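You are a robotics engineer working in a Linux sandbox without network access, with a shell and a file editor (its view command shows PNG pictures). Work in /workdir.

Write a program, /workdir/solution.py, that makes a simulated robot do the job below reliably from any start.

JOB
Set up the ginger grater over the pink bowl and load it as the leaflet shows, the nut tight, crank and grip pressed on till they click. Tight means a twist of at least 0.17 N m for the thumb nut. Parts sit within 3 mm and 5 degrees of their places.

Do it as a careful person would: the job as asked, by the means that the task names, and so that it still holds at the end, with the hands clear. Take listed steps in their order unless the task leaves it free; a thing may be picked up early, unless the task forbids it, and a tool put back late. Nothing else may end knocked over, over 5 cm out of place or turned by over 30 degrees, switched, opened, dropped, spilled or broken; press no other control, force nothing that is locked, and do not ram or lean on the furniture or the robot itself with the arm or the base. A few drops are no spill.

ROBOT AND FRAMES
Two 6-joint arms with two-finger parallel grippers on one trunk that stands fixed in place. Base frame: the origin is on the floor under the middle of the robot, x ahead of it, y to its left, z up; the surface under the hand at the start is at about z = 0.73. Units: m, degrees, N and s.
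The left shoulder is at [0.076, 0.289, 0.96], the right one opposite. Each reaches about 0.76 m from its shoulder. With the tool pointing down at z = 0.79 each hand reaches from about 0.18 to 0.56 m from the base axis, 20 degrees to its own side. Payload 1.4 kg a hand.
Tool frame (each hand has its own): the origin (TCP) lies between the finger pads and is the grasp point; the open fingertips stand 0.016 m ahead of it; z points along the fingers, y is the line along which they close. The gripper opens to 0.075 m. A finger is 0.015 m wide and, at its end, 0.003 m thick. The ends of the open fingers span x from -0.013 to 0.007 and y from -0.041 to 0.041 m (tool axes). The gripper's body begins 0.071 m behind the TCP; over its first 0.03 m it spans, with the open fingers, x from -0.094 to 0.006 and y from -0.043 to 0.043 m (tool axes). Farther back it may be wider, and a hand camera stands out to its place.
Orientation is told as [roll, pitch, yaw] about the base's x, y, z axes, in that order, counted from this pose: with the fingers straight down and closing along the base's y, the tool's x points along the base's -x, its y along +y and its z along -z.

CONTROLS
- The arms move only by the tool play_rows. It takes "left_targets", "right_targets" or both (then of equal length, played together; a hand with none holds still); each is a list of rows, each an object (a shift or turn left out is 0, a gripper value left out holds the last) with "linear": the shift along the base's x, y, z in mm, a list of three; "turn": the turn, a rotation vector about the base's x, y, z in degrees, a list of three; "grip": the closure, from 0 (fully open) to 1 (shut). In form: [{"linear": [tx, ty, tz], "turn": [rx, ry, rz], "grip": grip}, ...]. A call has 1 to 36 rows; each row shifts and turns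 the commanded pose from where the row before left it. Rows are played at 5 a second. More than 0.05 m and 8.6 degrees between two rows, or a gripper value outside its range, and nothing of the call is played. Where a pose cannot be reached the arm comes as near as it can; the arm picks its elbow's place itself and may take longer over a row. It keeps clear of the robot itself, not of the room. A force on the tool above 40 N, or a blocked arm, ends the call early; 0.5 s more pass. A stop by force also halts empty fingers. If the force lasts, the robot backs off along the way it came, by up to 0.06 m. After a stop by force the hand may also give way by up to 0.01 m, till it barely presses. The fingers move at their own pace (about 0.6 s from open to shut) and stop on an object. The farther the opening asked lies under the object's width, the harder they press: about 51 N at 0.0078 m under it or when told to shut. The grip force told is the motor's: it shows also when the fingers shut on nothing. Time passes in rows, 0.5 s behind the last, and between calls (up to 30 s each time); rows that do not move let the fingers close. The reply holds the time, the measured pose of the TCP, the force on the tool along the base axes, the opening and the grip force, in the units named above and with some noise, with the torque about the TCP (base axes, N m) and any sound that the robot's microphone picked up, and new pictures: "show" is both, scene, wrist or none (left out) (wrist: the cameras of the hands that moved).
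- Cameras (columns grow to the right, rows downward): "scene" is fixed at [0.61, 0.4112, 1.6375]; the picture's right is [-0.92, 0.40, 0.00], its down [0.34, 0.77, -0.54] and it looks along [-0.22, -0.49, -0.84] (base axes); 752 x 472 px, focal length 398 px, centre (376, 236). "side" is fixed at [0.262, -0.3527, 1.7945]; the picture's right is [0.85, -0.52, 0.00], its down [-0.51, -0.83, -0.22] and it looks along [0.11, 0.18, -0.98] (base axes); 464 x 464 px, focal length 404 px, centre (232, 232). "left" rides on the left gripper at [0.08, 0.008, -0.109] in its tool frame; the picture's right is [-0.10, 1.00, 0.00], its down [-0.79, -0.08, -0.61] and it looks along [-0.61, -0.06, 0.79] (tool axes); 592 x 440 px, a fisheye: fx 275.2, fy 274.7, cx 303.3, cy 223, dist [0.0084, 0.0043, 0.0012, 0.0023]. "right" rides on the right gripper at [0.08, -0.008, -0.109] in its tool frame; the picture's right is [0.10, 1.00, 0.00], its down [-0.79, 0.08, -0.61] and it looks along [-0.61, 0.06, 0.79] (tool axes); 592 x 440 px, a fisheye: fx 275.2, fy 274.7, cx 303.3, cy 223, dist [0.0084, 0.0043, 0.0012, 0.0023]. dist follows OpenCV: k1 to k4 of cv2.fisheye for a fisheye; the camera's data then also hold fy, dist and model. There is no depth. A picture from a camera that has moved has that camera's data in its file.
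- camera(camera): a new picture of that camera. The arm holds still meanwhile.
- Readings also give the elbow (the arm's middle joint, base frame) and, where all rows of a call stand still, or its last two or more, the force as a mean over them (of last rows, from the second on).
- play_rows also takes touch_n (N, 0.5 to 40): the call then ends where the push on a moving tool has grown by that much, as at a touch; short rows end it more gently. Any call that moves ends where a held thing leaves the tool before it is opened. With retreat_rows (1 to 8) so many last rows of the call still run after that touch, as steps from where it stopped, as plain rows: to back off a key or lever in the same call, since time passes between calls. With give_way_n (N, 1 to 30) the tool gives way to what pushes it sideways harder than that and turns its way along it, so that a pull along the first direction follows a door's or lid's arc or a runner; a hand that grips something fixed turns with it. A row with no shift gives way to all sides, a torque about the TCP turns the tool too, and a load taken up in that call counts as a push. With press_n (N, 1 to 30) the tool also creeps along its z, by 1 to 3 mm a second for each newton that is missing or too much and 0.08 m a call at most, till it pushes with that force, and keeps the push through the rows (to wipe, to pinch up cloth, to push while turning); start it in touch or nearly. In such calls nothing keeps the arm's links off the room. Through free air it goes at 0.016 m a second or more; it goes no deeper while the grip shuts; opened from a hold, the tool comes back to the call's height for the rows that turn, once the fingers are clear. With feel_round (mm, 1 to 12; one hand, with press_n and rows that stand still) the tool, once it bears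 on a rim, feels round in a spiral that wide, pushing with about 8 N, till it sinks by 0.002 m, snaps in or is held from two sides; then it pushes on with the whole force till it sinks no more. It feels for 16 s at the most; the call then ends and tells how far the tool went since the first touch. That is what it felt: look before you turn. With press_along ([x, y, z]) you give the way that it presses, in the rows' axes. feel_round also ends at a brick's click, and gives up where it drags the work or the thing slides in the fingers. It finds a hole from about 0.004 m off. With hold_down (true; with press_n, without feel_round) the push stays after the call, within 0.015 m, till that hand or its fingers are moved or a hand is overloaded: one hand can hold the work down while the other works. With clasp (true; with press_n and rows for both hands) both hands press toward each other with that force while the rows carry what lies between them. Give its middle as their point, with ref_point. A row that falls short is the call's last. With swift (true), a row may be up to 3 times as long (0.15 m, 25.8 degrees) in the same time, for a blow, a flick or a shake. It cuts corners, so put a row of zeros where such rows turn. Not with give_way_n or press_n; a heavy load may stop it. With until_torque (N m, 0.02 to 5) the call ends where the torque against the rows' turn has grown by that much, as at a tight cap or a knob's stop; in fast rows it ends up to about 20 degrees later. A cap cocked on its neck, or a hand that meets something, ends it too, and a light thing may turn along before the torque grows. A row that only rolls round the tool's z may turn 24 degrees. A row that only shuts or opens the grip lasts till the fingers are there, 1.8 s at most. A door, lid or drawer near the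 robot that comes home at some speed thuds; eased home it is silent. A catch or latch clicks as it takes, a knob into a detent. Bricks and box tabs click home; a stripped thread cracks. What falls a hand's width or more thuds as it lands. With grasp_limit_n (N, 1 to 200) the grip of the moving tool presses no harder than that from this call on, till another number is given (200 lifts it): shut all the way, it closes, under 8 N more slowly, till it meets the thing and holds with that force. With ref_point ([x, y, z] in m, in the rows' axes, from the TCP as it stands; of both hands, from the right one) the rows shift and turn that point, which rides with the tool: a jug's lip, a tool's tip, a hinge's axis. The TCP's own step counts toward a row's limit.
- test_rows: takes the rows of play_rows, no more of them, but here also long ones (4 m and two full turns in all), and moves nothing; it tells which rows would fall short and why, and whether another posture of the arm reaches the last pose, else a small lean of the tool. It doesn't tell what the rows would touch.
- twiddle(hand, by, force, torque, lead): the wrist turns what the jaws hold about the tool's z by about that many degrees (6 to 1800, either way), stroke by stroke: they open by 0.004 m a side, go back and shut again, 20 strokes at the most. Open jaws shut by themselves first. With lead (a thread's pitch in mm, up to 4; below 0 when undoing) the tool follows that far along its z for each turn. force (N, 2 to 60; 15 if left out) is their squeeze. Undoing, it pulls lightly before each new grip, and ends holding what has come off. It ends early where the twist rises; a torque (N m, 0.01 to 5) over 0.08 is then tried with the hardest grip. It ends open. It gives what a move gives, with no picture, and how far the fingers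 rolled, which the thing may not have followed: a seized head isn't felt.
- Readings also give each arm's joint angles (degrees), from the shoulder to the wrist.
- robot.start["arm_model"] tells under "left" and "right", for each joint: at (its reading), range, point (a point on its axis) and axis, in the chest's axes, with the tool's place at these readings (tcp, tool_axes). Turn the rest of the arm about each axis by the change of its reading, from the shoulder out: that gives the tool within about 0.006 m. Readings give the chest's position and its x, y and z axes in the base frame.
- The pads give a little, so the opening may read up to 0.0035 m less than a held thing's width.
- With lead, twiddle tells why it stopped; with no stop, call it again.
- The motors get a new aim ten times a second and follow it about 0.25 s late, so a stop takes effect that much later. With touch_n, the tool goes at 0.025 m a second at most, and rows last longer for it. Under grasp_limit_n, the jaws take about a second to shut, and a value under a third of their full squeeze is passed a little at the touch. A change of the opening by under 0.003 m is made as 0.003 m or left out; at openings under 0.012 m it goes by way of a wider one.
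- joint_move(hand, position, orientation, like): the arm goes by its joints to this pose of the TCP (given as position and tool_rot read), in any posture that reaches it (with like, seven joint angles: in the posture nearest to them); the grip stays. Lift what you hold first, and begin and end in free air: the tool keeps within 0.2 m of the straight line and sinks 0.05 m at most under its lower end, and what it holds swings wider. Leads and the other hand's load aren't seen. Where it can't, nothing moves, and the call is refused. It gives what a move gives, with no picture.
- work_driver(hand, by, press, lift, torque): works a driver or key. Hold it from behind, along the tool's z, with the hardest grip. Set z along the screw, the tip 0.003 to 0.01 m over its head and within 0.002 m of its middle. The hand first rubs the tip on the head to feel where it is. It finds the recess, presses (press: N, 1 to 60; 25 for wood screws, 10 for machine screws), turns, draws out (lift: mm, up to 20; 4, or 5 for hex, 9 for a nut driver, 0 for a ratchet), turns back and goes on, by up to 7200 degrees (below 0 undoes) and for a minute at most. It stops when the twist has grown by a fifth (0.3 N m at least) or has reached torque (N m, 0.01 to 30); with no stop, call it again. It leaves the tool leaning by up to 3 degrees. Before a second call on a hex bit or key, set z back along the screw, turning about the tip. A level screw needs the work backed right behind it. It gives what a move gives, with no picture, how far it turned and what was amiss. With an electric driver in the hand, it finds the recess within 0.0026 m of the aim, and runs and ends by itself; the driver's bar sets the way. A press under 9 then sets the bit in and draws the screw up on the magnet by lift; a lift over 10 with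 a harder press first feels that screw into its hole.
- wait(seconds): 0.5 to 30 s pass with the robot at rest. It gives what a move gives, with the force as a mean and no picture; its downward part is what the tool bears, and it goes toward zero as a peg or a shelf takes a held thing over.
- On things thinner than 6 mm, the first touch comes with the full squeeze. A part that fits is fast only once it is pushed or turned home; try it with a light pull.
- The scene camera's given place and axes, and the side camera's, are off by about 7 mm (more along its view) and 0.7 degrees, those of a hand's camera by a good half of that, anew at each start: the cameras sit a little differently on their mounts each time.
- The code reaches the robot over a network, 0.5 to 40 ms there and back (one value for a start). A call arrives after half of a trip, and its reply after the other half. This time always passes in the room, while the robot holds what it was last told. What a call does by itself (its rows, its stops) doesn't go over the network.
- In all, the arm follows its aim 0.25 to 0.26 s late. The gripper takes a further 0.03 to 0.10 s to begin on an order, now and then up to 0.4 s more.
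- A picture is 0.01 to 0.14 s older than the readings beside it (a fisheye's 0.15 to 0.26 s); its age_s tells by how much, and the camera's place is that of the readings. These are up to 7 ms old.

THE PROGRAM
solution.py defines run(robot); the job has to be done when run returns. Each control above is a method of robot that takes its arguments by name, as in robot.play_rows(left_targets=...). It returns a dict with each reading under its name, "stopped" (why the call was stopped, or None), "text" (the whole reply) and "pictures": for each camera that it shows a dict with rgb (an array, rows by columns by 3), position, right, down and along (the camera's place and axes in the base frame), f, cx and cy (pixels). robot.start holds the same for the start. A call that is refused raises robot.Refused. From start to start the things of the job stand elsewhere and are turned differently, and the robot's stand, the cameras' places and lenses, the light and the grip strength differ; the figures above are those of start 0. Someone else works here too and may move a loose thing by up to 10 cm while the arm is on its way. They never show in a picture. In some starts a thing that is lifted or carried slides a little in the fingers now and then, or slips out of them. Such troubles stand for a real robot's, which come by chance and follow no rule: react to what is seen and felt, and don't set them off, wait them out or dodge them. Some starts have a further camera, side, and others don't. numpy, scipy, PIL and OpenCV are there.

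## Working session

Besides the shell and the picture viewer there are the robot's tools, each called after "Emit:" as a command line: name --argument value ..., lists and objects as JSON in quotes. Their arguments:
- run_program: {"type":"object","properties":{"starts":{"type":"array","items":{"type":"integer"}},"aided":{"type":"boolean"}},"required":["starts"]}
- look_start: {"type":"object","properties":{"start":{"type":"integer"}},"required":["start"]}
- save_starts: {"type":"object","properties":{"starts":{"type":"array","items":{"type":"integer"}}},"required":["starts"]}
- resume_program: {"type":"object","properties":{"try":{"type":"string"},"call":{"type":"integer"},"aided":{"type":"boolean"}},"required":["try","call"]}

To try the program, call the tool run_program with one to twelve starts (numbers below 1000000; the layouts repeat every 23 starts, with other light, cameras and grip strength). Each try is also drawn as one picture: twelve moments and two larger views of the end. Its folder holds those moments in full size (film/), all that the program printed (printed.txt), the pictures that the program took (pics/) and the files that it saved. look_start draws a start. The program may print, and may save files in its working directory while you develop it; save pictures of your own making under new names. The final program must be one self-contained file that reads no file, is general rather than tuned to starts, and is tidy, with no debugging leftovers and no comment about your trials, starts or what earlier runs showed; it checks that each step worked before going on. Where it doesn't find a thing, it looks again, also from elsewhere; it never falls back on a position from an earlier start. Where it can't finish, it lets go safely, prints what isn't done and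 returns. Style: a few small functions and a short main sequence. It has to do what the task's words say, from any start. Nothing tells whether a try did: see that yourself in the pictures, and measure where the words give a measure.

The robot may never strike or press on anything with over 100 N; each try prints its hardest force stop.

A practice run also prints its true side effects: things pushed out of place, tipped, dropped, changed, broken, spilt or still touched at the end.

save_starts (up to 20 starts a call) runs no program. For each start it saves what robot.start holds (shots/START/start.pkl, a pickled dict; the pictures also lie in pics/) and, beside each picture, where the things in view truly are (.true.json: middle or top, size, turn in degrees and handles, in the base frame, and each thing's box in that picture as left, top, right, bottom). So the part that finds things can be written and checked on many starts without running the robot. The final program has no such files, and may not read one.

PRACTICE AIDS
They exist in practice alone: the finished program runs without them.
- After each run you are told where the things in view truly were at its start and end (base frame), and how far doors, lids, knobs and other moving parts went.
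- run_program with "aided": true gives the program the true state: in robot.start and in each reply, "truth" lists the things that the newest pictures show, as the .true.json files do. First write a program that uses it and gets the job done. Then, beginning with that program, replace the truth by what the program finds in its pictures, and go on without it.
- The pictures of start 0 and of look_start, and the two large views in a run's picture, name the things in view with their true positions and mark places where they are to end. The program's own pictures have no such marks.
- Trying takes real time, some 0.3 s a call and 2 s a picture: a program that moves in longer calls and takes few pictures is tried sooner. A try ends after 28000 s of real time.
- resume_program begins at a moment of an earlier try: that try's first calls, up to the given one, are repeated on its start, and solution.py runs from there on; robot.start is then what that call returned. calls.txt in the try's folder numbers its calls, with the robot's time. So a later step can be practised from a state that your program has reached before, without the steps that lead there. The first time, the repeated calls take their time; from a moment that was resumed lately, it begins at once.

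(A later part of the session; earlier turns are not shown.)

```bash
cd /workdir/dev; cp -r ../src ../old/src_059; cat > /tmp/e.py <<'E'
import sys; sys.path.insert(0,'/workdir/dev')
from sub import *
sub('77','''    hand, bowl = hand_balls(arm.links(joints)[-1], 31), arm.world.bowl
    free = (slack(joints) > 5) & (gap_to(obstacles(arm.world, seat.thing), *hand) > 2) & (gap_to([(bowl.shape, bowl.pose)], *hand) > 8)
''','''    hand, bowl = hand_balls(arm.links(joints)[-1], 31), arm.world.bowl
    margins = {2: obstacles(arm.world, seat.thing), 8: [(bowl.shape, bowl.pose)], 17: [(TRUNK, EYE)]}
    free = np.all([slack(joints) > 5] + [gap_to(placed, *hand) > margin for margin, placed in margins.items()], 0)
''')
sub('77','''    play({arm: goals + arm.strain(goals, -push * axis[:3, 2])})
''','''    with contextlib.suppress(Blocked):
        play({arm: goals + arm.strain(goals, -push * axis[:3, 2])})
''')
sub('79','''def ginger_place(along):
    return shift(along, 0, -6)
''','''def ginger_place(along, lean=0):
    """So far along the hopper from its middle, and leaning toward that."""
    return shift(along, 0, -6) @ turn("y", -lean * np.sign(along))
''')
sub('79','''    """Stands a chunk in the free end of the hopper."""''','''    """Stands a chunk in the free end of the hopper. It lands on its inner edge, so that it rocks toward the end wall."""''')
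sub('79','''    along = 12.3 if ginger is world.ginger else -math.copysign(np.clip(24.3 - abs(first), 12, 16.5), first)
    seats = [Seat(ginger, hopper, ginger_place(along), 62,''','''    along = 14 if ginger is world.ginger else -math.copysign(np.clip(26.8 - abs(first), 14, 17.5), first)
    seats = [Seat(ginger, hopper, ginger_place(along, 4), 62,''')
E
python3 /tmp/e.py; cat t_arc.py; cat fake.py | head -70; python3 build.py m 059_start146 10
```

```text
exec(open('t_dbg.py').read())
for run in ('045_start0','045_start6'):
    w,_=state(run,'3'); a=w.right; seat=Seat(w.nut,w.base,shift(60,-52.1,22.4),9.3); g=NUT.grasps[UPRIGHT][0]
    arc=free_arc(a,seat,g); print(arc[0],arc[-1]); A=np.arange(0,-360,-15); T=seat.pose@turn('z',A)@g
    print(' '.join(f'{x:4.0f}' for x in A))
    for row in [slack(a.joints_for(T)),slack(w.left.joints_for(T))]+[gap_to([(t.shape,t.pose)],*hand_balls(T,31)) for t in (w.bowl,w.column)][:2*(run[-1]=='0')]: print(' '.join(f'{x:4.0f}' for x in row))
"""Offline: an ideal robot and ideal sight, to test the planning on all layouts."""
exec(open('t_lay.py').read().split("if __name__")[0])
exec(open('m.py').read().split('_attempt,_steps')[0])
G=globals()
def _play(paths,**o):
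    for a,p in paths.items():
        assert np.isfinite(p).all()
        a.aim=p[-1]; a.read=np.clip(p[-1],LOWEST-1,HIGHEST+1); a.correct(0); _D.n+=1
        if slack(p[-1])<-1: log('LIMIT',a,p[-1])
def _jaws(a,width,squeeze=200): a.width=float(min(width,75)) if width else getattr(a,'want',0); _D.n+=1
def _take(a,th,g,width): a.want=width; _th(a,th,g,width)
_th=take_hold
def _inspect(th):
    w,spot=th.world,th.middle
    arm=min(w.arms,key=lambda arm:(arm.busy,norm(spot-SHOULDER[arm.side]))); rest(arm.other)
    point_camera(arm,spot,[th],unit(w.chance.normal(EYE[:2,:3],0.5)),150+norm(th.shape.half)); th.known=3.; th.lead=1.
def _slide2(a,way,length,push,stride=4):
    if (length,push)==(16,2): length=5
    if (length,push)==(35,2): length=26
    if (length,push) in((7,2),(15,2)): return 0.
    if (length,push)==(20,6): length=1
    if push and a.held and length>4 and push!=1: length-=4*(push!=2)
    drive({a:a.joints_for(shift(*way*length)@a.pose)}); return length
def _haul(a,moves,way):
    for m in moves[-1:]: drive({a:a.joints_for(shift(*m)@a.pose)})
def _twist(a,axis,angle,push,stride=8):
    _o['twist'](a,axis,angle,0,stride); _D.tw=getattr(_D,'tw',0)+max(angle,0); return 1. if _D.tw>300 else 0.
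_pc=press_crank
def _press(a,c): a.want=0; a.world.clicked=True; _pc(a,c)
_bg=best_grasp
def _best(a,th,kind,*p):
    if kind is GRIP_CLAMP: a.world.clicked=True
    return _bg(a,th,kind,*p)
def _angle(w):
    point_camera(w.right,w.crank.pose[:3,3],[w.crank],w.crank.pose[:3,:2].T,170)
    if not w.grip.fitted: return 0
    a=yaw_of(inv(w.crank.pose)@turn('y',90)); w.drum.place=w.drum.place@turn('z',-a); _D.ca=getattr(_D,'ca',0)+1
    return (28,-28,0)[(_D.ca-1)%3]
def _survey(w):
    for a in w.arms: rest(a)
G.update(play=_play,set_jaws=_jaws,take_hold=_take,inspect=_inspect,slide=_slide2,haul=_haul,twist=_twist,press_crank=_press,best_grasp=_best,crank_angle=_angle,survey=_survey,look=lambda *a:True,make_sure=lambda *a:None,spot_ginger=lambda g:g.put(g.parent,ginger_place(g.place[0,3]),spread(0)))
def one(i,seed=0):
    w=full(i); w.chance=np.random.default_rng(seed); _D.f=open(f'/tmp/fake{i}.txt','w'); _D.n=0; _D.tw=0; _D.ca=0; _D.depth=0; t0=time.time(); out=[]
    for name,step,arg in steps(w):
        log('STEP',name)
        for k in range(3):
            try: step(arg); break
            except Setback as e:
                out.append(f'{name}: {e}'); free_hands([w.right] if name in ("crank","grip") and w.crank.fitted else w.arms)
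        else: out.append('FAILED'); break
    L=open(f'/tmp/fake{i}.txt').read()
    print(i,'calls',_D.n,'drags',L.count('> drag'),'downs',L.count('> set_down'),'lim',L.count('LIMIT'),'site',w.base.pose[:2,3].round(),yaw_of(w.base.pose).round(),f'{time.time()-t0:.0f}s',list(dict.fromkeys(out)),flush=True)
    return w
if __name__=='__main__':
    for i in map(int,sys.argv[1:]): one(i,int(os.environ.get('SEED',0)))
resume /workdir/runs/059_start146 call 1494
```

```bash
cd /workdir/dev; cat > t_arc2.py <<'E'
exec(open('t_dbg.py').read())
w,_=state('059_start140','3'); seat=Seat(w.nut,w.base,shift(60,-52.1,22.4),9.3); g=NUT.grasps[UPRIGHT][0]
for t in w.loose+[w.cradle]:
    if t is not w.base: t.known=0.
for x in (330,345,360,380,420,455):
    row=[]
    for y in (-105,-60,15,90,135):
        for dy in (-15,0,15):
            yaw=-108+.06*y+dy; w.base.place=on_table(x,y,yaw)
            arcs=[free_arc(a,seat,g) for a in w.arms]; row.append('%3d'%max(a[0]-a[-1] for a in arcs)+(' ' if off_site(np.array(x+1j*y),np.exp(1j*np.radians(yaw)))<1 else '*'))
        row.append('|')
    print(x,''.join(row))
E
python3 t_arc2.py
```

```text
330  35* 25* 25*| 30* 25  45*| 30* 25  85*| 25* 30  85*| 25* 35* 80*|
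345  55* 50  55*| 50  70  85 | 50  70  85 | 50  65  80 | 50* 65  80*|
360  75* 65  45*| 75  65  80 | 80  65  80 | 80  65  80 | 80* 60  75*|
380  70* 65  35*| 75  65  80 | 75  65  80 | 75  60  75 | 75* 60  75*|
420  65* 50  30*| 70  60  50 | 70  60  75 | 70  55  70 | 65* 55  70*|
455  65* 45* 25*| 65* 50  30*| 70* 55  70*| 70* 55  70*| 35* 50* 65*|
```

Emit:
resume_program --try "059_start146" --call 1494

```text
start 146: the program ran to its end; ended at 4227 s after 1719 calls; force stops 0; side effects: none; picture: runs/060_start146/film.png
truly, at the start (base frame, m): grater base middle [0.587, -0.201, 0.745], turned 44.0 degrees; catch bowl middle [0.609, 0.03, 0.76], turned 10.0 degrees; grater column middle [0.339, -0.213, 0.765], turned 9.0 degrees; drum housing middle [0.402, -0.359, 0.778], turned 102.0 degrees; grating drum middle [0.48, 0.032, 0.764], turned 94.0 degrees; feed hopper middle [0.7, -0.464, 0.758], turned -158.0 degrees; ginger chunk middle [0.439, 0.221, 0.748], turned -153.0 degrees; ginger chunk middle [0.377, 0.117, 0.748], turned 81.0 degrees; pusher middle [0.403, -0.55, 0.764], turned -24.0 degrees; thumb nut middle [0.421, -0.181, 0.739], turned 103.0 degrees; grater crank middle [0.509, -0.415, 0.74], turned 88.0 degrees; crank grip middle [0.418, -0.476, 0.742], turned -151.0 degrees; drum cradle middle [0.48, 0.042, 0.742], turned -86.0 degrees
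truly, at the end (base frame, m): grater base middle [0.391, -0.116, 0.745], turned -126.0 degrees; catch bowl middle [0.414, -0.086, 0.774], turned 1.0 degrees; grater column middle [0.346, -0.158, 0.779], turned -126.0 degrees; drum housing middle [0.359, -0.161, 0.844], turned -126.0 degrees; grating drum middle [0.361, -0.158, 0.847], turned 144.0 degrees; feed hopper middle [0.36, -0.159, 0.907], turned -126.0 degrees; ginger chunk middle [0.367, -0.154, 0.919], turned 143.0 degrees; ginger chunk middle [0.352, -0.174, 0.89], turned 54.0 degrees; pusher middle [0.421, -0.299, 0.764], turned 32.0 degrees; thumb nut middle [0.313, -0.135, 0.76], turned 129.0 degrees; grater crank middle [0.323, -0.205, 0.821], turned 146.0 degrees; crank grip middle [0.311, -0.216, 0.793], turned -37.0 degrees
second ginger: the second_ginger is not seen standing in the hopper
second ginger: the second_ginger is not seen standing in the hopper
second ginger: the second_ginger is not seen standing in the hopper
second ginger: the second_ginger is not seen standing in the hopper
pusher: the pusher does not go in
pusher: the pusher does not go in
pusher: the pusher does not go in
pusher: the pusher does not go in
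pusher: the pusher does not go in
pusher: the pusher does not go in
pusher: the pusher does not go in
pusher: the pusher does not go in
Not done: pusher
```

```bash
cd /workdir; X='grp \|> scan\|> travel' C=130 ./L 060_start146 1525 1680 | uniq | grep -v 'see . hopper' | head -120
```

```text
1525 see l ginger 0.81 45 d [0.6 0.4 0.9 0.1 0.1 0.] sd 1.10
1526 see r ginger 0.84 55 d [-0.2 -0.1 0.2 0.1 -0.1 -0.] sd 0.41
1529 see l ginger 0.88 51 d [-0.7 0.4 0.1 -0.1 0.2 0.] sd 0.71
1530 see r ginger 0.86 57 d [-0.2 -0.1 0.1 0.2 -0.1 -0.] sd 0.35
1532 miss [-0.8 -0.4 60.8 -0.2 0.1 0.1]
1537 slid 9.99 of 5.79 F -2.73
1537 miss [-2.3 -1.9 50.8 -0.8 0.4 0.2]
1539 miss [-0.3 0.9 49.8 -0.2 0. 0.1]
1540 miss [-0.9 -0.2 46.8 -0.3 -0. 0.]
1541 miss [0.3 -0.1 44.3 0. -0.1 -0.1]
1542 miss [-0.1 -0.1 40.1 -0. -0. 0.]
1543 miss [0.3 0.5 37.6 0.2 0.1 -0.]
1544 miss [0.1 -0.2 33.5 0.1 0.1 0.]
1545 miss [0.5 0.2 29.4 0.2 0.1 0.1]
1546 miss [0.4 -0.5 26.7 -0.2 -0.1 0.]
1547 miss [-0.4 -1.2 21.7 -0.3 -0. 0.1]
1548 miss [0.5 0.3 18.3 0. -0.1 0.]
1549 miss [0.6 0.5 18.2 0. -0.2 0.]
1550 miss [0.9 0.8 17.9 0.8 -0.6 -0.4]
1553 > drop_in right hopper
1554 > set_jaws right 27.90
1555 > set_jaws right 14 6
1561 see l ginger 0.75 27 d [-0.1 -0.3 0.7 0.5 -0.1 -0.] sd 2.36
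1561 SNAP 11 cpu 11.14 t 2561.30
1561 STEP second ginger
1561 > fetch second_ginger _
1561 > inspect second_ginger
1564 see l second_ginger 0.80 40 d [-5.5 1. 0.9 0.1 1.2 -0.3] sd 4.32
1564 > find second_ginger
1564 > pick left second_ginger [-4.2 -2.4 44.3 -37.7 140.8 11.9] 22.80
1564 > take_hold left second_ginger [-4.2 -2.4 44.3 -37.7 140.8 11.9] 22.80
1564 > set_jaws left 46.80
1568 see l second_ginger 0.85 45 d [0.8 -4.1 -0.1 -0.6 -0.4 -0.2] sd 4.41
1570 see l second_ginger 0.84 49 d [0.7 2.6 -0.2 0.4 -0. -0.] sd 1.45
1572 see l second_ginger 0.83 54 d [1.2 1. -0.5 0.2 -0.1 -0.] sd 1.26
1575 > set_jaws left 0 6
1577 LAG [-2.2 -0.5 3.8]
1578 see l second_ginger 0.83 55 d [-0. -0.8 0.4 -0.3 -1. 0.] sd 1.96
1580 > enter left _ 55
1581 see l second_ginger 0.81 52 d [-0.2 -0.2 0.2 -0. -0.1 -0.] sd 0.74
1581 > frame_mouth left _
1583 see r second_ginger 0.71 39 d [1.7 0.9 -0.4 -0.1 -0. -0.2] sd 1.35
1587 see l second_ginger 0.80 51 d [-0.2 -0.2 0.1 0.1 -0. -0.] sd 0.50
1588 see r second_ginger 0.24 12 d [0.5 0.7 0.2 -0. -0.1 -0.] sd 0.78
1591 see l second_ginger 0.81 52 d [-0.2 -0.2 0.1 -0.1 -0. -0.] sd 0.43
1592 see r second_ginger 0.51 27 d [0.5 0.2 0.1 -0.1 -0. -0.] sd 0.80
1594 miss [-0.2 0.1 60.2 -0.1 0.2 0.2]
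1596 slid 8.90 of 5.23 F -8.74
1596 miss [-0.3 -0.8 51.3 -0.1 0.4 0.2]
1598 miss [0.1 -0.3 51.1 -0.1 0.3 0.2]
1599 miss [0.3 -0.6 46.6 -0.1 0.2 -0.2]
1600 miss [0.4 -0.2 45.1 0.2 -0.2 -0.3]
1601 miss [0.6 -0.4 40.6 0. -0.3 -0.1]
1602 miss [-0. -0.4 41.6 -0.1 0. 0.1]
1603 miss [0.4 1. 34.4 0.1 -0. 0.3]
1604 miss [1.1 1.3 34.3 0.1 -0.4 0.2]
1605 miss [1.9 0.7 33.5 0.3 -0.8 -0.2]
1606 miss [3.5 2.3 32.7 0.3 -1.4 0.4]
1609 > drop_in left hopper
1610 > set_jaws left 28.20
1611 > set_jaws left 14 6
1617 > set_jaws left 28.20
1618 > set_jaws left 14 6
1623 > set_jaws left 28.20
1624 > set_jaws left 14 6
1630 see l second_ginger 0.41 14 d [0.7 -0.9 -0.1 0.2 0. -0.] sd 2.62
1633 see r second_ginger 0.45 15 d [0.6 -0.9 0.3 0.6 0.2 0.] sd 2.55
1636 see l second_ginger 0.31 12 d [0. -1.8 0.1 0.2 -0.4 -0.1] sd 2.97
1639 see r second_ginger 0.40 14 d [0.7 0.4 -0.3 -0.7 -0.1 -0.] sd 2.81
1643 see l second_ginger 0.51 18 d [-2. 0.1 0.3 -0. -0.6 0.1] sd 2.78
1647 see r second_ginger 0.40 14 d [1.1 -0.5 0.1 0.4 0.3 0.1] sd 2.84
1651 see l second_ginger 0.37 14 d [-0. -0. -0.5 0.1 -0.1 0.] sd 2.94
1655 see r second_ginger 0.44 15 d [0.6 -0.6 -0.2 0.5 0.3 -0.] sd 2.81
1658 see l second_ginger 0.39 12 d [-0.2 -0.9 0. 0.5 -0.1 -0.] sd 2.97
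1661 see r second_ginger 0.55 21 d [-0.5 -0.8 0.2 0.4 0.1 0.] sd 2.71
1664 see l second_ginger 0.38 13 d [-2.8 0.2 -0.1 0.2 -0.6 -0.] sd 2.72
1667 see r second_ginger 0.30 9 d [0.9 -1. -0.2 0.7 0.4 -0.] sd 2.67
1671 see l second_ginger 0.34 11 d [-1.8 0.8 0.4 -0.5 -0.7 0.] sd 2.94
1675 see r second_ginger 0.42 16 d [0.3 -0. 0.1 -0. 0.1 0.] sd 3.02
1679 see l second_ginger 0.36 12 d [0.4 0.1 0.3 -0.3 -0.1 -0.] sd 3.28
```

```bash
cd /workdir/dev; python3 t_mv.py 060_start146 1603 1627; N=400 PAD=40 python3 show.py 060_start146 1561 1591:second 1592:second 1630 1633 1639
```

```text
1603 l [-60.  41.  55.  48.  16. -22.] d [-0.4  0.6 -0.3  0.6  0.3 -0.3] tcp [ 360. -160.  966.] [-3.3 -0.7 -4.9] 2612.2
1604 l [-60.  41.  56.  47.  16. -22.] d [-0.3  0.4 -0.4  0.5  0.4 -0.3] tcp [ 360. -160.  966.] [-2.2 -1.  -2. ] 2612.9
1605 l [-60.  41.  57.  47.  16. -22.] d [-0.4 -0.2 -0.2 -0.1  0.4  0.1] tcp [ 360. -161.  965.] [-1.6 -1.9  2.7] 2613.6
1606 l [-60.  42.  58.  46.  16. -22.] d [-0.3 -0.7 -0.2 -0.6  0.7 -0.1] tcp [ 362. -161.  964.] [ 0.9 -3.1  9.4] 2614.3
1607 l [-60.  41.  58.  46.  16. -23.] d [-0.3 -0.1  0.2 -0.4  0.3 -0. ] tcp [ 361. -162.  965.] [-0.9 -1.4  0.9] 2615.2
1608 l [-60.  42.  55.  48.  16. -22.] d [-0.3 -0.2  0.3 -0.1  0.4  0.1] tcp [ 358. -159.  965.] [-1.7 -0.2  0. ] 2615.9
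1609 l [-60.  42.  55.  49.  16. -23.] d [-0.3 -0.4  0.9 -0.6  0.5  0.2] tcp [ 358. -160.  965.] [-1.9 -0.1 -0.6] 2616.7
1610 l [-60.  42.  56.  48.  16. -22.] d [-0.2  0.1  0.1 -0.5  0.5  0. ] tcp [ 359. -161.  965.] [ 0.5 -1.5 -0. ] 2617.4
1613 l [-60.  42.  55.  49.  16. -22.] d [-0.3 -0.   0.6 -0.1  0.5  0. ] tcp [ 357. -159.  965.] [-1.7  0.7 -3.2] 2620.3
1614 l [-60.  42.  55.  49.  16. -22.] d [-0.2  0.   0.9 -0.3  0.3 -0. ] tcp [ 357. -159.  966.] [-1.7  1.2 -5.1] 2621.0
1615 l [-60.  42.  55.  49.  16. -22.] d [-0.3  0.   0.8 -0.   0.2 -0.1] tcp [ 356. -159.  968.] [-2.7  1.  -4.8] 2622.1
1616 l [-60.  41.  55.  49.  17. -22.] d [-0.3  0.   1.  -0.3  0.3 -0. ] tcp [ 357. -159.  967.] [-2.7  0.9 -5.8] 2622.8
1617 l [-61.  41.  56.  49.  17. -22.] d [-0.2  0.2  0.3 -0.3  0.6 -0.1] tcp [ 356. -160.  964.] [-0.2 -0.5 -2.7] 2623.5
1620 l [-61.  42.  55.  49.  17. -22.] d [-0.1 -0.1  1.3 -0.4  0.5  0. ] tcp [ 355. -156.  965.] [-1.2  2.7 -5.7] 2626.8
1621 l [-61.  42.  54.  50.  17. -22.] d [-0.2 -0.1  0.7 -0.   0.5  0. ] tcp [ 355. -159.  970.] [-1.5  1.7 -2.5] 2627.6
1622 l [-61.  42.  55.  49.  17. -22.] d [-0.3 -0.2  0.8 -0.1  0.5  0. ] tcp [ 354. -158.  967.] [-2.1  1.5 -3.1] 2628.3
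1623 l [-61.  42.  56.  49.  17. -22.] d [-0.3  0.   0.7 -0.3  0.5 -0.1] tcp [ 352. -158.  963.] [-1.9  0.2 -3.8] 2629.0
1626 l [-63.  37.  55.  56.  19. -24.] d [-0.2  0.3  0.9 -0.6  0.1  0. ] tcp [ 327. -147.  998.] [-1.5 -0.6 -6.9] 2633.1
1627 r [-20. -10. 110.  65.   0.   0.] d [ 0.4  0.4  0.1 -0.2  0.3  0.5] tcp [ 292. -381.  991.] [ 1.6  2.7 -1.9] 2635.3
```

View /workdir/v/a.png

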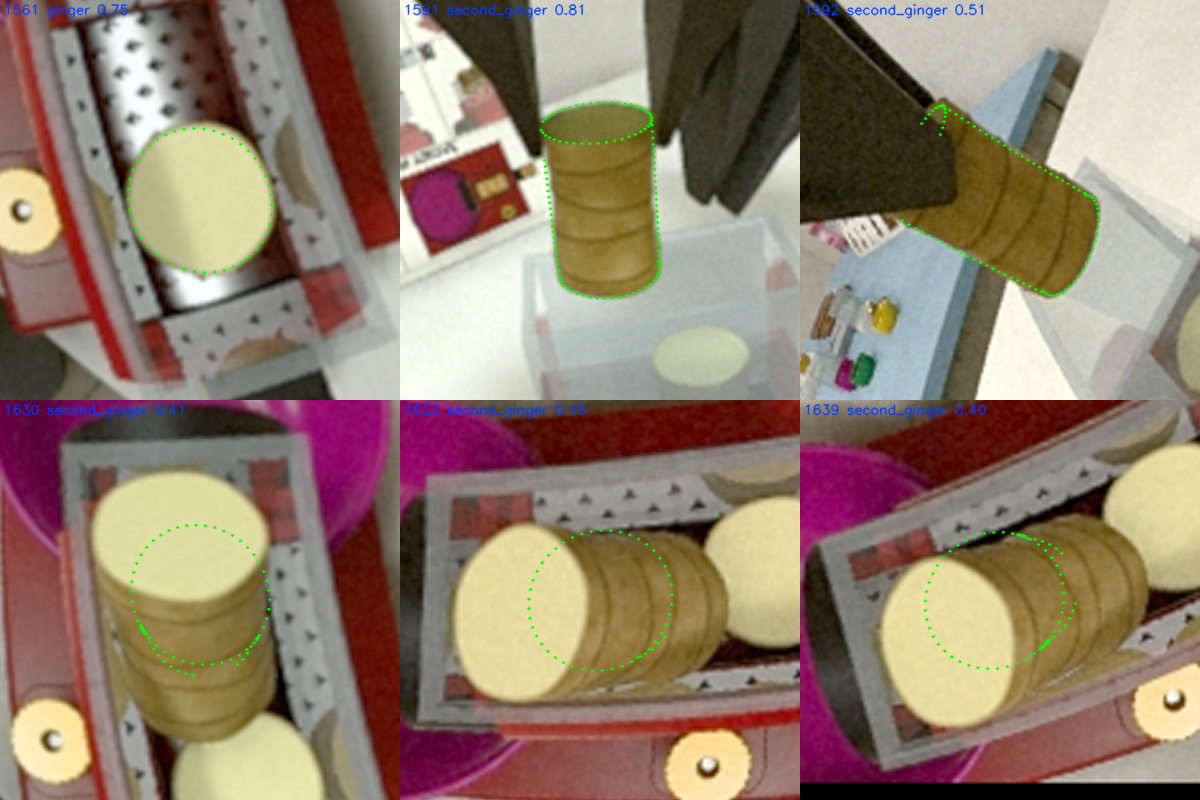

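```bash
cd /workdir/dev; cat > t_gin5.py <<'E'
exec(open('t_dbg.py').read())
for run in sys.argv[1:]:
    w,_=state(run,'11'); print(run,w.ginger.place[:3,3],w.base.pose[:2,3])
    for along,lean in ((14,4),(12.3,0),(-12.3,0),(-14,4),(-16,4),(-17,4),(-18.3,4),(-19.5,6),(-16,0)):
        print(along,lean,[[round(Seat(w.second_ginger,w.hopper,ginger_place(along,lean),62,short=s,spare=-5).costs(a).min(),1) for a in w.arms] for s in (19,23,27,32,38)])
E
time python3 t_gin5.py 060_start146 059_start144 | sed 's/np.float64//g'
```

```text
060_start146 [ 7.8 -0.2 -5.9] [ 391.1 -111.5]
14 4 [[(inf), (5.4)], [(4.2), (3.6)], [(4.2), (3.6)], [(3.0), (3.2)], [(2.6), (2.5)]]
12.3 0 [[(inf), (4.5)], [(4.5), (3.6)], [(4.5), (3.6)], [(3.3), (3.2)], [(2.9), (2.7)]]
-12.3 0 [[(inf), (4.6)], [(4.2), (3.7)], [(4.2), (3.7)], [(3.2), (3.2)], [(2.9), (2.6)]]
-14 4 [[(inf), (5.7)], [(4.4), (3.1)], [(4.4), (3.1)], [(3.3), (2.8)], [(2.6), (2.4)]]
-16 4 [[(inf), (5.7)], [(4.4), (3.1)], [(4.4), (3.1)], [(3.2), (2.9)], [(2.8), (2.5)]]
-17 4 [[(inf), (5.8)], [(4.4), (3.6)], [(4.4), (3.4)], [(3.4), (3.0)], [(2.9), (2.6)]]
-18.3 4 [[(inf), (inf)], [(5.4), (4.8)], [(5.0), (4.0)], [(4.1), (3.7)], [(3.2), (2.8)]]
-19.5 6 [[(inf), (inf)], [(4.6), (3.7)], [(4.6), (3.3)], [(3.6), (3.1)], [(2.9), (2.6)]]
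-16 0 [[(inf), (inf)], [(inf), (inf)], [(inf), (4.3)], [(6.5), (4.3)], [(4.0), (3.1)]]
059_start144 [ 8.8 -0.9 -6. ] [372.1  21.7]
14 4 [[(7.4), (5.2)], [(3.5), (3.2)], [(3.5), (3.2)], [(3.0), (2.9)], [(2.5), (2.4)]]
12.3 0 [[(5.5), (4.3)], [(4.0), (3.4)], [(4.0), (3.4)], [(3.4), (2.9)], [(2.7), (2.7)]]
-12.3 0 [[(4.9), (4.4)], [(3.8), (3.5)], [(3.8), (3.5)], [(3.3), (3.0)], [(2.8), (2.6)]]
-14 4 [[(5.8), (5.3)], [(4.2), (3.0)], [(4.2), (3.0)], [(3.2), (2.7)], [(2.6), (2.3)]]
-16 4 [[(5.8), (5.4)], [(4.2), (3.0)], [(4.2), (3.0)], [(3.2), (2.7)], [(2.6), (2.4)]]
-17 4 [[(inf), (5.6)], [(4.3), (3.5)], [(4.2), (3.3)], [(3.5), (2.9)], [(2.8), (2.6)]]
-18.3 4 [[(inf), (inf)], [(5.4), (4.7)], [(4.7), (3.9)], [(4.2), (3.6)], [(3.1), (2.8)]]
-19.5 6 [[(inf), (inf)], [(4.5), (3.6)], [(4.5), (3.3)], [(3.7), (3.0)], [(2.9), (2.6)]]
-16 0 [[(inf), (inf)], [(inf), (inf)], [(4.7), (4.5)], [(4.6), (4.5)], [(3.8), (3.1)]]
real	0m16.334s
user	0m30.952s
sys	0m0.484s
```

```bash
cd /workdir/dev; cat > /tmp/e.py <<'E'
import sys; sys.path.insert(0,'/workdir/dev')
from sub import *
sub('79','''def ginger_place(along, lean=0):
    """So far along the hopper from its middle, and leaning toward that."""
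    return shift(along, 0, -6) @ turn("y", -lean * np.sign(along))
''','''def ginger_place(along):
    return shift(along, 0, -6)
''')
sub('79','''    """Stands a chunk in the free end of the hopper. It lands on its inner edge, so that it rocks toward the end wall."""''',
'''    """Stands a chunk in the free end of the hopper. The first lands on its inner edge, so that it rocks against the end wall."""''')
sub('79','''    along = 14 if ginger is world.ginger else -math.copysign(np.clip(26.8 - abs(first), 14, 17.5), first)
    seats = [Seat(ginger, hopper, ginger_place(along, 4), 62,''','''    beside = ginger_place(-math.copysign(np.clip(25.5 - abs(first), 12, 16.5), first))
    place = ginger_place(18) @ turn("y", -6) if ginger is world.ginger else beside
    seats = [Seat(ginger, hopper, place, 62,''')
E
python3 /tmp/e.py
cat > G <<'E'
#!/bin/bash
# G along lean height
cd /workdir/dev; python3 build.py m 059_start146 10 >/dev/null
sed -i "s/ginger_place(18) @ turn(\"y\", -6)/ginger_place($1) @ turn(\"y\", -$2)/; s/(50, seat.short - 5))/(50, max($3, seat.short - 5)))/; s/^_STOP=None/_STOP='first ginger'/; s/for _ in range(8):\(\s*\)$/for _ in range(8):/" ../solution.py
python3 - <<'P'
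s=open('/workdir/solution.py').read()
s=s.replace('''    for _ in range(8):
        try:
            step(argument)''','''    for _ in range(1):
        try:
            step(argument)''').replace('for arm in world.arms * 2 if free else ():','for arm in world.arms[:1] if free else ():')
open('/workdir/solution.py','w').write(s)
P
E
chmod +x G; ./G 18 6 0; grep -n 'ginger_place(18\|max(0, seat\|^_STOP' ../solution.py
```

```text
2086:    for height in np.interp(range(14), (0, 10), (50, max(0, seat.short - 5))):
2114:    place = ginger_place(18) @ turn("y", -6) if ginger is world.ginger else beside
2297:_STOP='first ginger'
```

Emit:
resume_program --try "059_start146" --call 1494

```text
start 146: the program ran to its end; ended at 2568 s after 66 calls; force stops 0; side effects: none; picture: runs/061_start146/film.png
truly, at the start (base frame, m): grater base middle [0.587, -0.201, 0.745], turned 44.0 degrees; catch bowl middle [0.609, 0.03, 0.76], turned 10.0 degrees; grater column middle [0.339, -0.213, 0.765], turned 9.0 degrees; drum housing middle [0.402, -0.359, 0.778], turned 102.0 degrees; grating drum middle [0.48, 0.032, 0.764], turned 94.0 degrees; feed hopper middle [0.7, -0.464, 0.758], turned -158.0 degrees; ginger chunk middle [0.439, 0.221, 0.748], turned -153.0 degrees; ginger chunk middle [0.377, 0.117, 0.748], turned 81.0 degrees; pusher middle [0.403, -0.55, 0.764], turned -24.0 degrees; thumb nut middle [0.421, -0.181, 0.739], turned 103.0 degrees; grater crank middle [0.509, -0.415, 0.74], turned 88.0 degrees; crank grip middle [0.418, -0.476, 0.742], turned -151.0 degrees; drum cradle middle [0.48, 0.042, 0.742], turned -86.0 degrees
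truly, at the end (base frame, m): grater base middle [0.391, -0.116, 0.745], turned -126.0 degrees; catch bowl middle [0.414, -0.086, 0.774], turned 1.0 degrees; grater column middle [0.346, -0.158, 0.779], turned -126.0 degrees; drum housing middle [0.358, -0.16, 0.844], turned -123.0 degrees; grating drum middle [0.36, -0.158, 0.847], turned 147.0 degrees; feed hopper middle [0.359, -0.16, 0.907], turned -123.0 degrees; ginger chunk middle [0.439, 0.221, 0.748], turned -153.0 degrees; ginger chunk middle [0.351, -0.17, 0.89], turned 6.0 degrees; pusher middle [0.403, -0.55, 0.764], turned -24.0 degrees; thumb nut middle [0.313, -0.135, 0.76], turned 128.0 degrees; grater crank middle [0.326, -0.206, 0.821], turned 149.0 degrees; crank grip middle [0.315, -0.218, 0.792], turned -33.0 degrees
Not done: first ginger, second ginger, pusher
```

```bash
cd /workdir/dev; ./G 18 6 26
```

```text
(no output)
```

Emit:
resume_program --try "059_start146" --call 1494

```text
start 146: the program ran to its end; ended at 2566 s after 65 calls; force stops 0; side effects: none; picture: runs/062_start146/film.png
truly, at the start (base frame, m): grater base middle [0.587, -0.201, 0.745], turned 44.0 degrees; catch bowl middle [0.609, 0.03, 0.76], turned 10.0 degrees; grater column middle [0.339, -0.213, 0.765], turned 9.0 degrees; drum housing middle [0.402, -0.359, 0.778], turned 102.0 degrees; grating drum middle [0.48, 0.032, 0.764], turned 94.0 degrees; feed hopper middle [0.7, -0.464, 0.758], turned -158.0 degrees; ginger chunk middle [0.439, 0.221, 0.748], turned -153.0 degrees; ginger chunk middle [0.377, 0.117, 0.748], turned 81.0 degrees; pusher middle [0.403, -0.55, 0.764], turned -24.0 degrees; thumb nut middle [0.421, -0.181, 0.739], turned 103.0 degrees; grater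 crank middle [0.509, -0.415, 0.74], turned 88.0 degrees; crank grip middle [0.418, -0.476, 0.742], turned -151.0 degrees; drum cradle middle [0.48, 0.042, 0.742], turned -86.0 degrees
truly, at the end (base frame, m): grater base middle [0.391, -0.116, 0.745], turned -126.0 degrees; catch bowl middle [0.414, -0.086, 0.774], turned 1.0 degrees; grater column middle [0.346, -0.158, 0.779], turned -126.0 degrees; drum housing middle [0.358, -0.161, 0.844], turned -125.0 degrees; grating drum middle [0.36, -0.158, 0.847], turned 145.0 degrees; feed hopper middle [0.359, -0.16, 0.907], turned -125.0 degrees; ginger chunk middle [0.439, 0.221, 0.748], turned -153.0 degrees; ginger chunk middle [0.349, -0.17, 0.89], turned -17.0 degrees; pusher middle [0.403, -0.55, 0.764], turned -24.0 degrees; thumb nut middle [0.313, -0.135, 0.76], turned 128.0 degrees; grater crank middle [0.326, -0.207, 0.821], turned 148.0 degrees; crank grip middle [0.316, -0.219, 0.792], turned -35.0 degrees
Not done: first ginger, second ginger, pusher
```

```bash
cd /workdir/dev; ./G 18 6 34
```

```text
(no output)
```

Emit:
resume_program --try "059_start146" --call 1494

```text
start 146: the program ran to its end; ended at 2567 s after 64 calls; force stops 0; side effects: none; picture: runs/063_start146/film.png
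truly, at the start (base frame, m): grater base middle [0.587, -0.201, 0.745], turned 44.0 degrees; catch bowl middle [0.609, 0.03, 0.76], turned 10.0 degrees; grater column middle [0.339, -0.213, 0.765], turned 9.0 degrees; drum housing middle [0.402, -0.359, 0.778], turned 102.0 degrees; grating drum middle [0.48, 0.032, 0.764], turned 94.0 degrees; feed hopper middle [0.7, -0.464, 0.758], turned -158.0 degrees; ginger chunk middle [0.439, 0.221, 0.748], turned -153.0 degrees; ginger chunk middle [0.377, 0.117, 0.748], turned 81.0 degrees; pusher middle [0.403, -0.55, 0.764], turned -24.0 degrees; thumb nut middle [0.421, -0.181, 0.739], turned 103.0 degrees; grater crank middle [0.509, -0.415, 0.74], turned 88.0 degrees; crank grip middle [0.418, -0.476, 0.742], turned -151.0 degrees; drum cradle middle [0.48, 0.042, 0.742], turned -86.0 degrees
truly, at the end (base frame, m): grater base middle [0.391, -0.116, 0.745], turned -126.0 degrees; catch bowl middle [0.414, -0.086, 0.774], turned 1.0 degrees; grater column middle [0.346, -0.158, 0.779], turned -126.0 degrees; drum housing middle [0.358, -0.161, 0.844], turned -125.0 degrees; grating drum middle [0.36, -0.158, 0.847], turned 145.0 degrees; feed hopper middle [0.359, -0.16, 0.907], turned -124.0 degrees; ginger chunk middle [0.439, 0.221, 0.748], turned -153.0 degrees; ginger chunk middle [0.36, -0.154, 0.884], turned -35.0 degrees; pusher middle [0.403, -0.55, 0.764], turned -24.0 degrees; thumb nut middle [0.313, -0.135, 0.76], turned 128.0 degrees; grater crank middle [0.326, -0.207, 0.821], turned 149.0 degrees; crank grip middle [0.316, -0.219, 0.792], turned -35.0 degrees
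Not done: first ginger, second ginger, pusher
```

```bash
cd /workdir/dev; ./G 12.3 0 34
```

```text
(no output)
```

Emit:
resume_program --try "059_start146" --call 1494

```text
start 146: the program ran to its end; ended at 2565 s after 62 calls; force stops 0; side effects: none; picture: runs/064_start146/film.png
truly, at the start (base frame, m): grater base middle [0.587, -0.201, 0.745], turned 44.0 degrees; catch bowl middle [0.609, 0.03, 0.76], turned 10.0 degrees; grater column middle [0.339, -0.213, 0.765], turned 9.0 degrees; drum housing middle [0.402, -0.359, 0.778], turned 102.0 degrees; grating drum middle [0.48, 0.032, 0.764], turned 94.0 degrees; feed hopper middle [0.7, -0.464, 0.758], turned -158.0 degrees; ginger chunk middle [0.439, 0.221, 0.748], turned -153.0 degrees; ginger chunk middle [0.377, 0.117, 0.748], turned 81.0 degrees; pusher middle [0.403, -0.55, 0.764], turned -24.0 degrees; thumb nut middle [0.421, -0.181, 0.739], turned 103.0 degrees; grater crank middle [0.509, -0.415, 0.74], turned 88.0 degrees; crank grip middle [0.418, -0.476, 0.742], turned -151.0 degrees; drum cradle middle [0.48, 0.042, 0.742], turned -86.0 degrees
truly, at the end (base frame, m): grater base middle [0.391, -0.116, 0.745], turned -126.0 degrees; catch bowl middle [0.414, -0.086, 0.774], turned 1.0 degrees; grater column middle [0.346, -0.158, 0.779], turned -126.0 degrees; drum housing middle [0.358, -0.161, 0.844], turned -125.0 degrees; grating drum middle [0.36, -0.158, 0.847], turned 145.0 degrees; feed hopper middle [0.359, -0.16, 0.907], turned -124.0 degrees; ginger chunk middle [0.439, 0.221, 0.748], turned -153.0 degrees; ginger chunk middle [0.352, -0.169, 0.89], turned 47.0 degrees; pusher middle [0.403, -0.55, 0.764], turned -24.0 degrees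; thumb nut middle [0.313, -0.135, 0.76], turned 128.0 degrees; grater crank middle [0.326, -0.207, 0.821], turned 149.0 degrees; crank grip middle [0.316, -0.22, 0.792], turned -35.0 degrees
Not done: first ginger, second ginger, pusher
```

```bash
cd /workdir/dev; python3 t_gin4.py | tail -6
```

```text
059_start147 | tilt 25 z 45 h 16.5 n14 [11.8 -0.7] 0.70 | tilt 25 z 45 h 13.0 n16 [-12.1  -0.4] 0.70 0.76
060_start146 | tilt 25 z 45 h 17.9 n14 [ 7.8 -0.2] 0.75 | tilt 35 z 44 h 32.7 n11 [-17.9   1.1] 0.41 0.45 0.31
061_start146 | tilt 20 z 45 h 16.0 n15 [13.1 -0.3] 0.67
062_start146 | tilt 20 z 45 h 26.5 n16 [13.3 -0.9] 0.60
063_start146 | tilt 20 z 45 h 33.0 n16 [-5.  -0.4] 0.57
064_start146 | tilt 25 z 45 h 33.4 n16 [12.2 -0.6] 0.57
```

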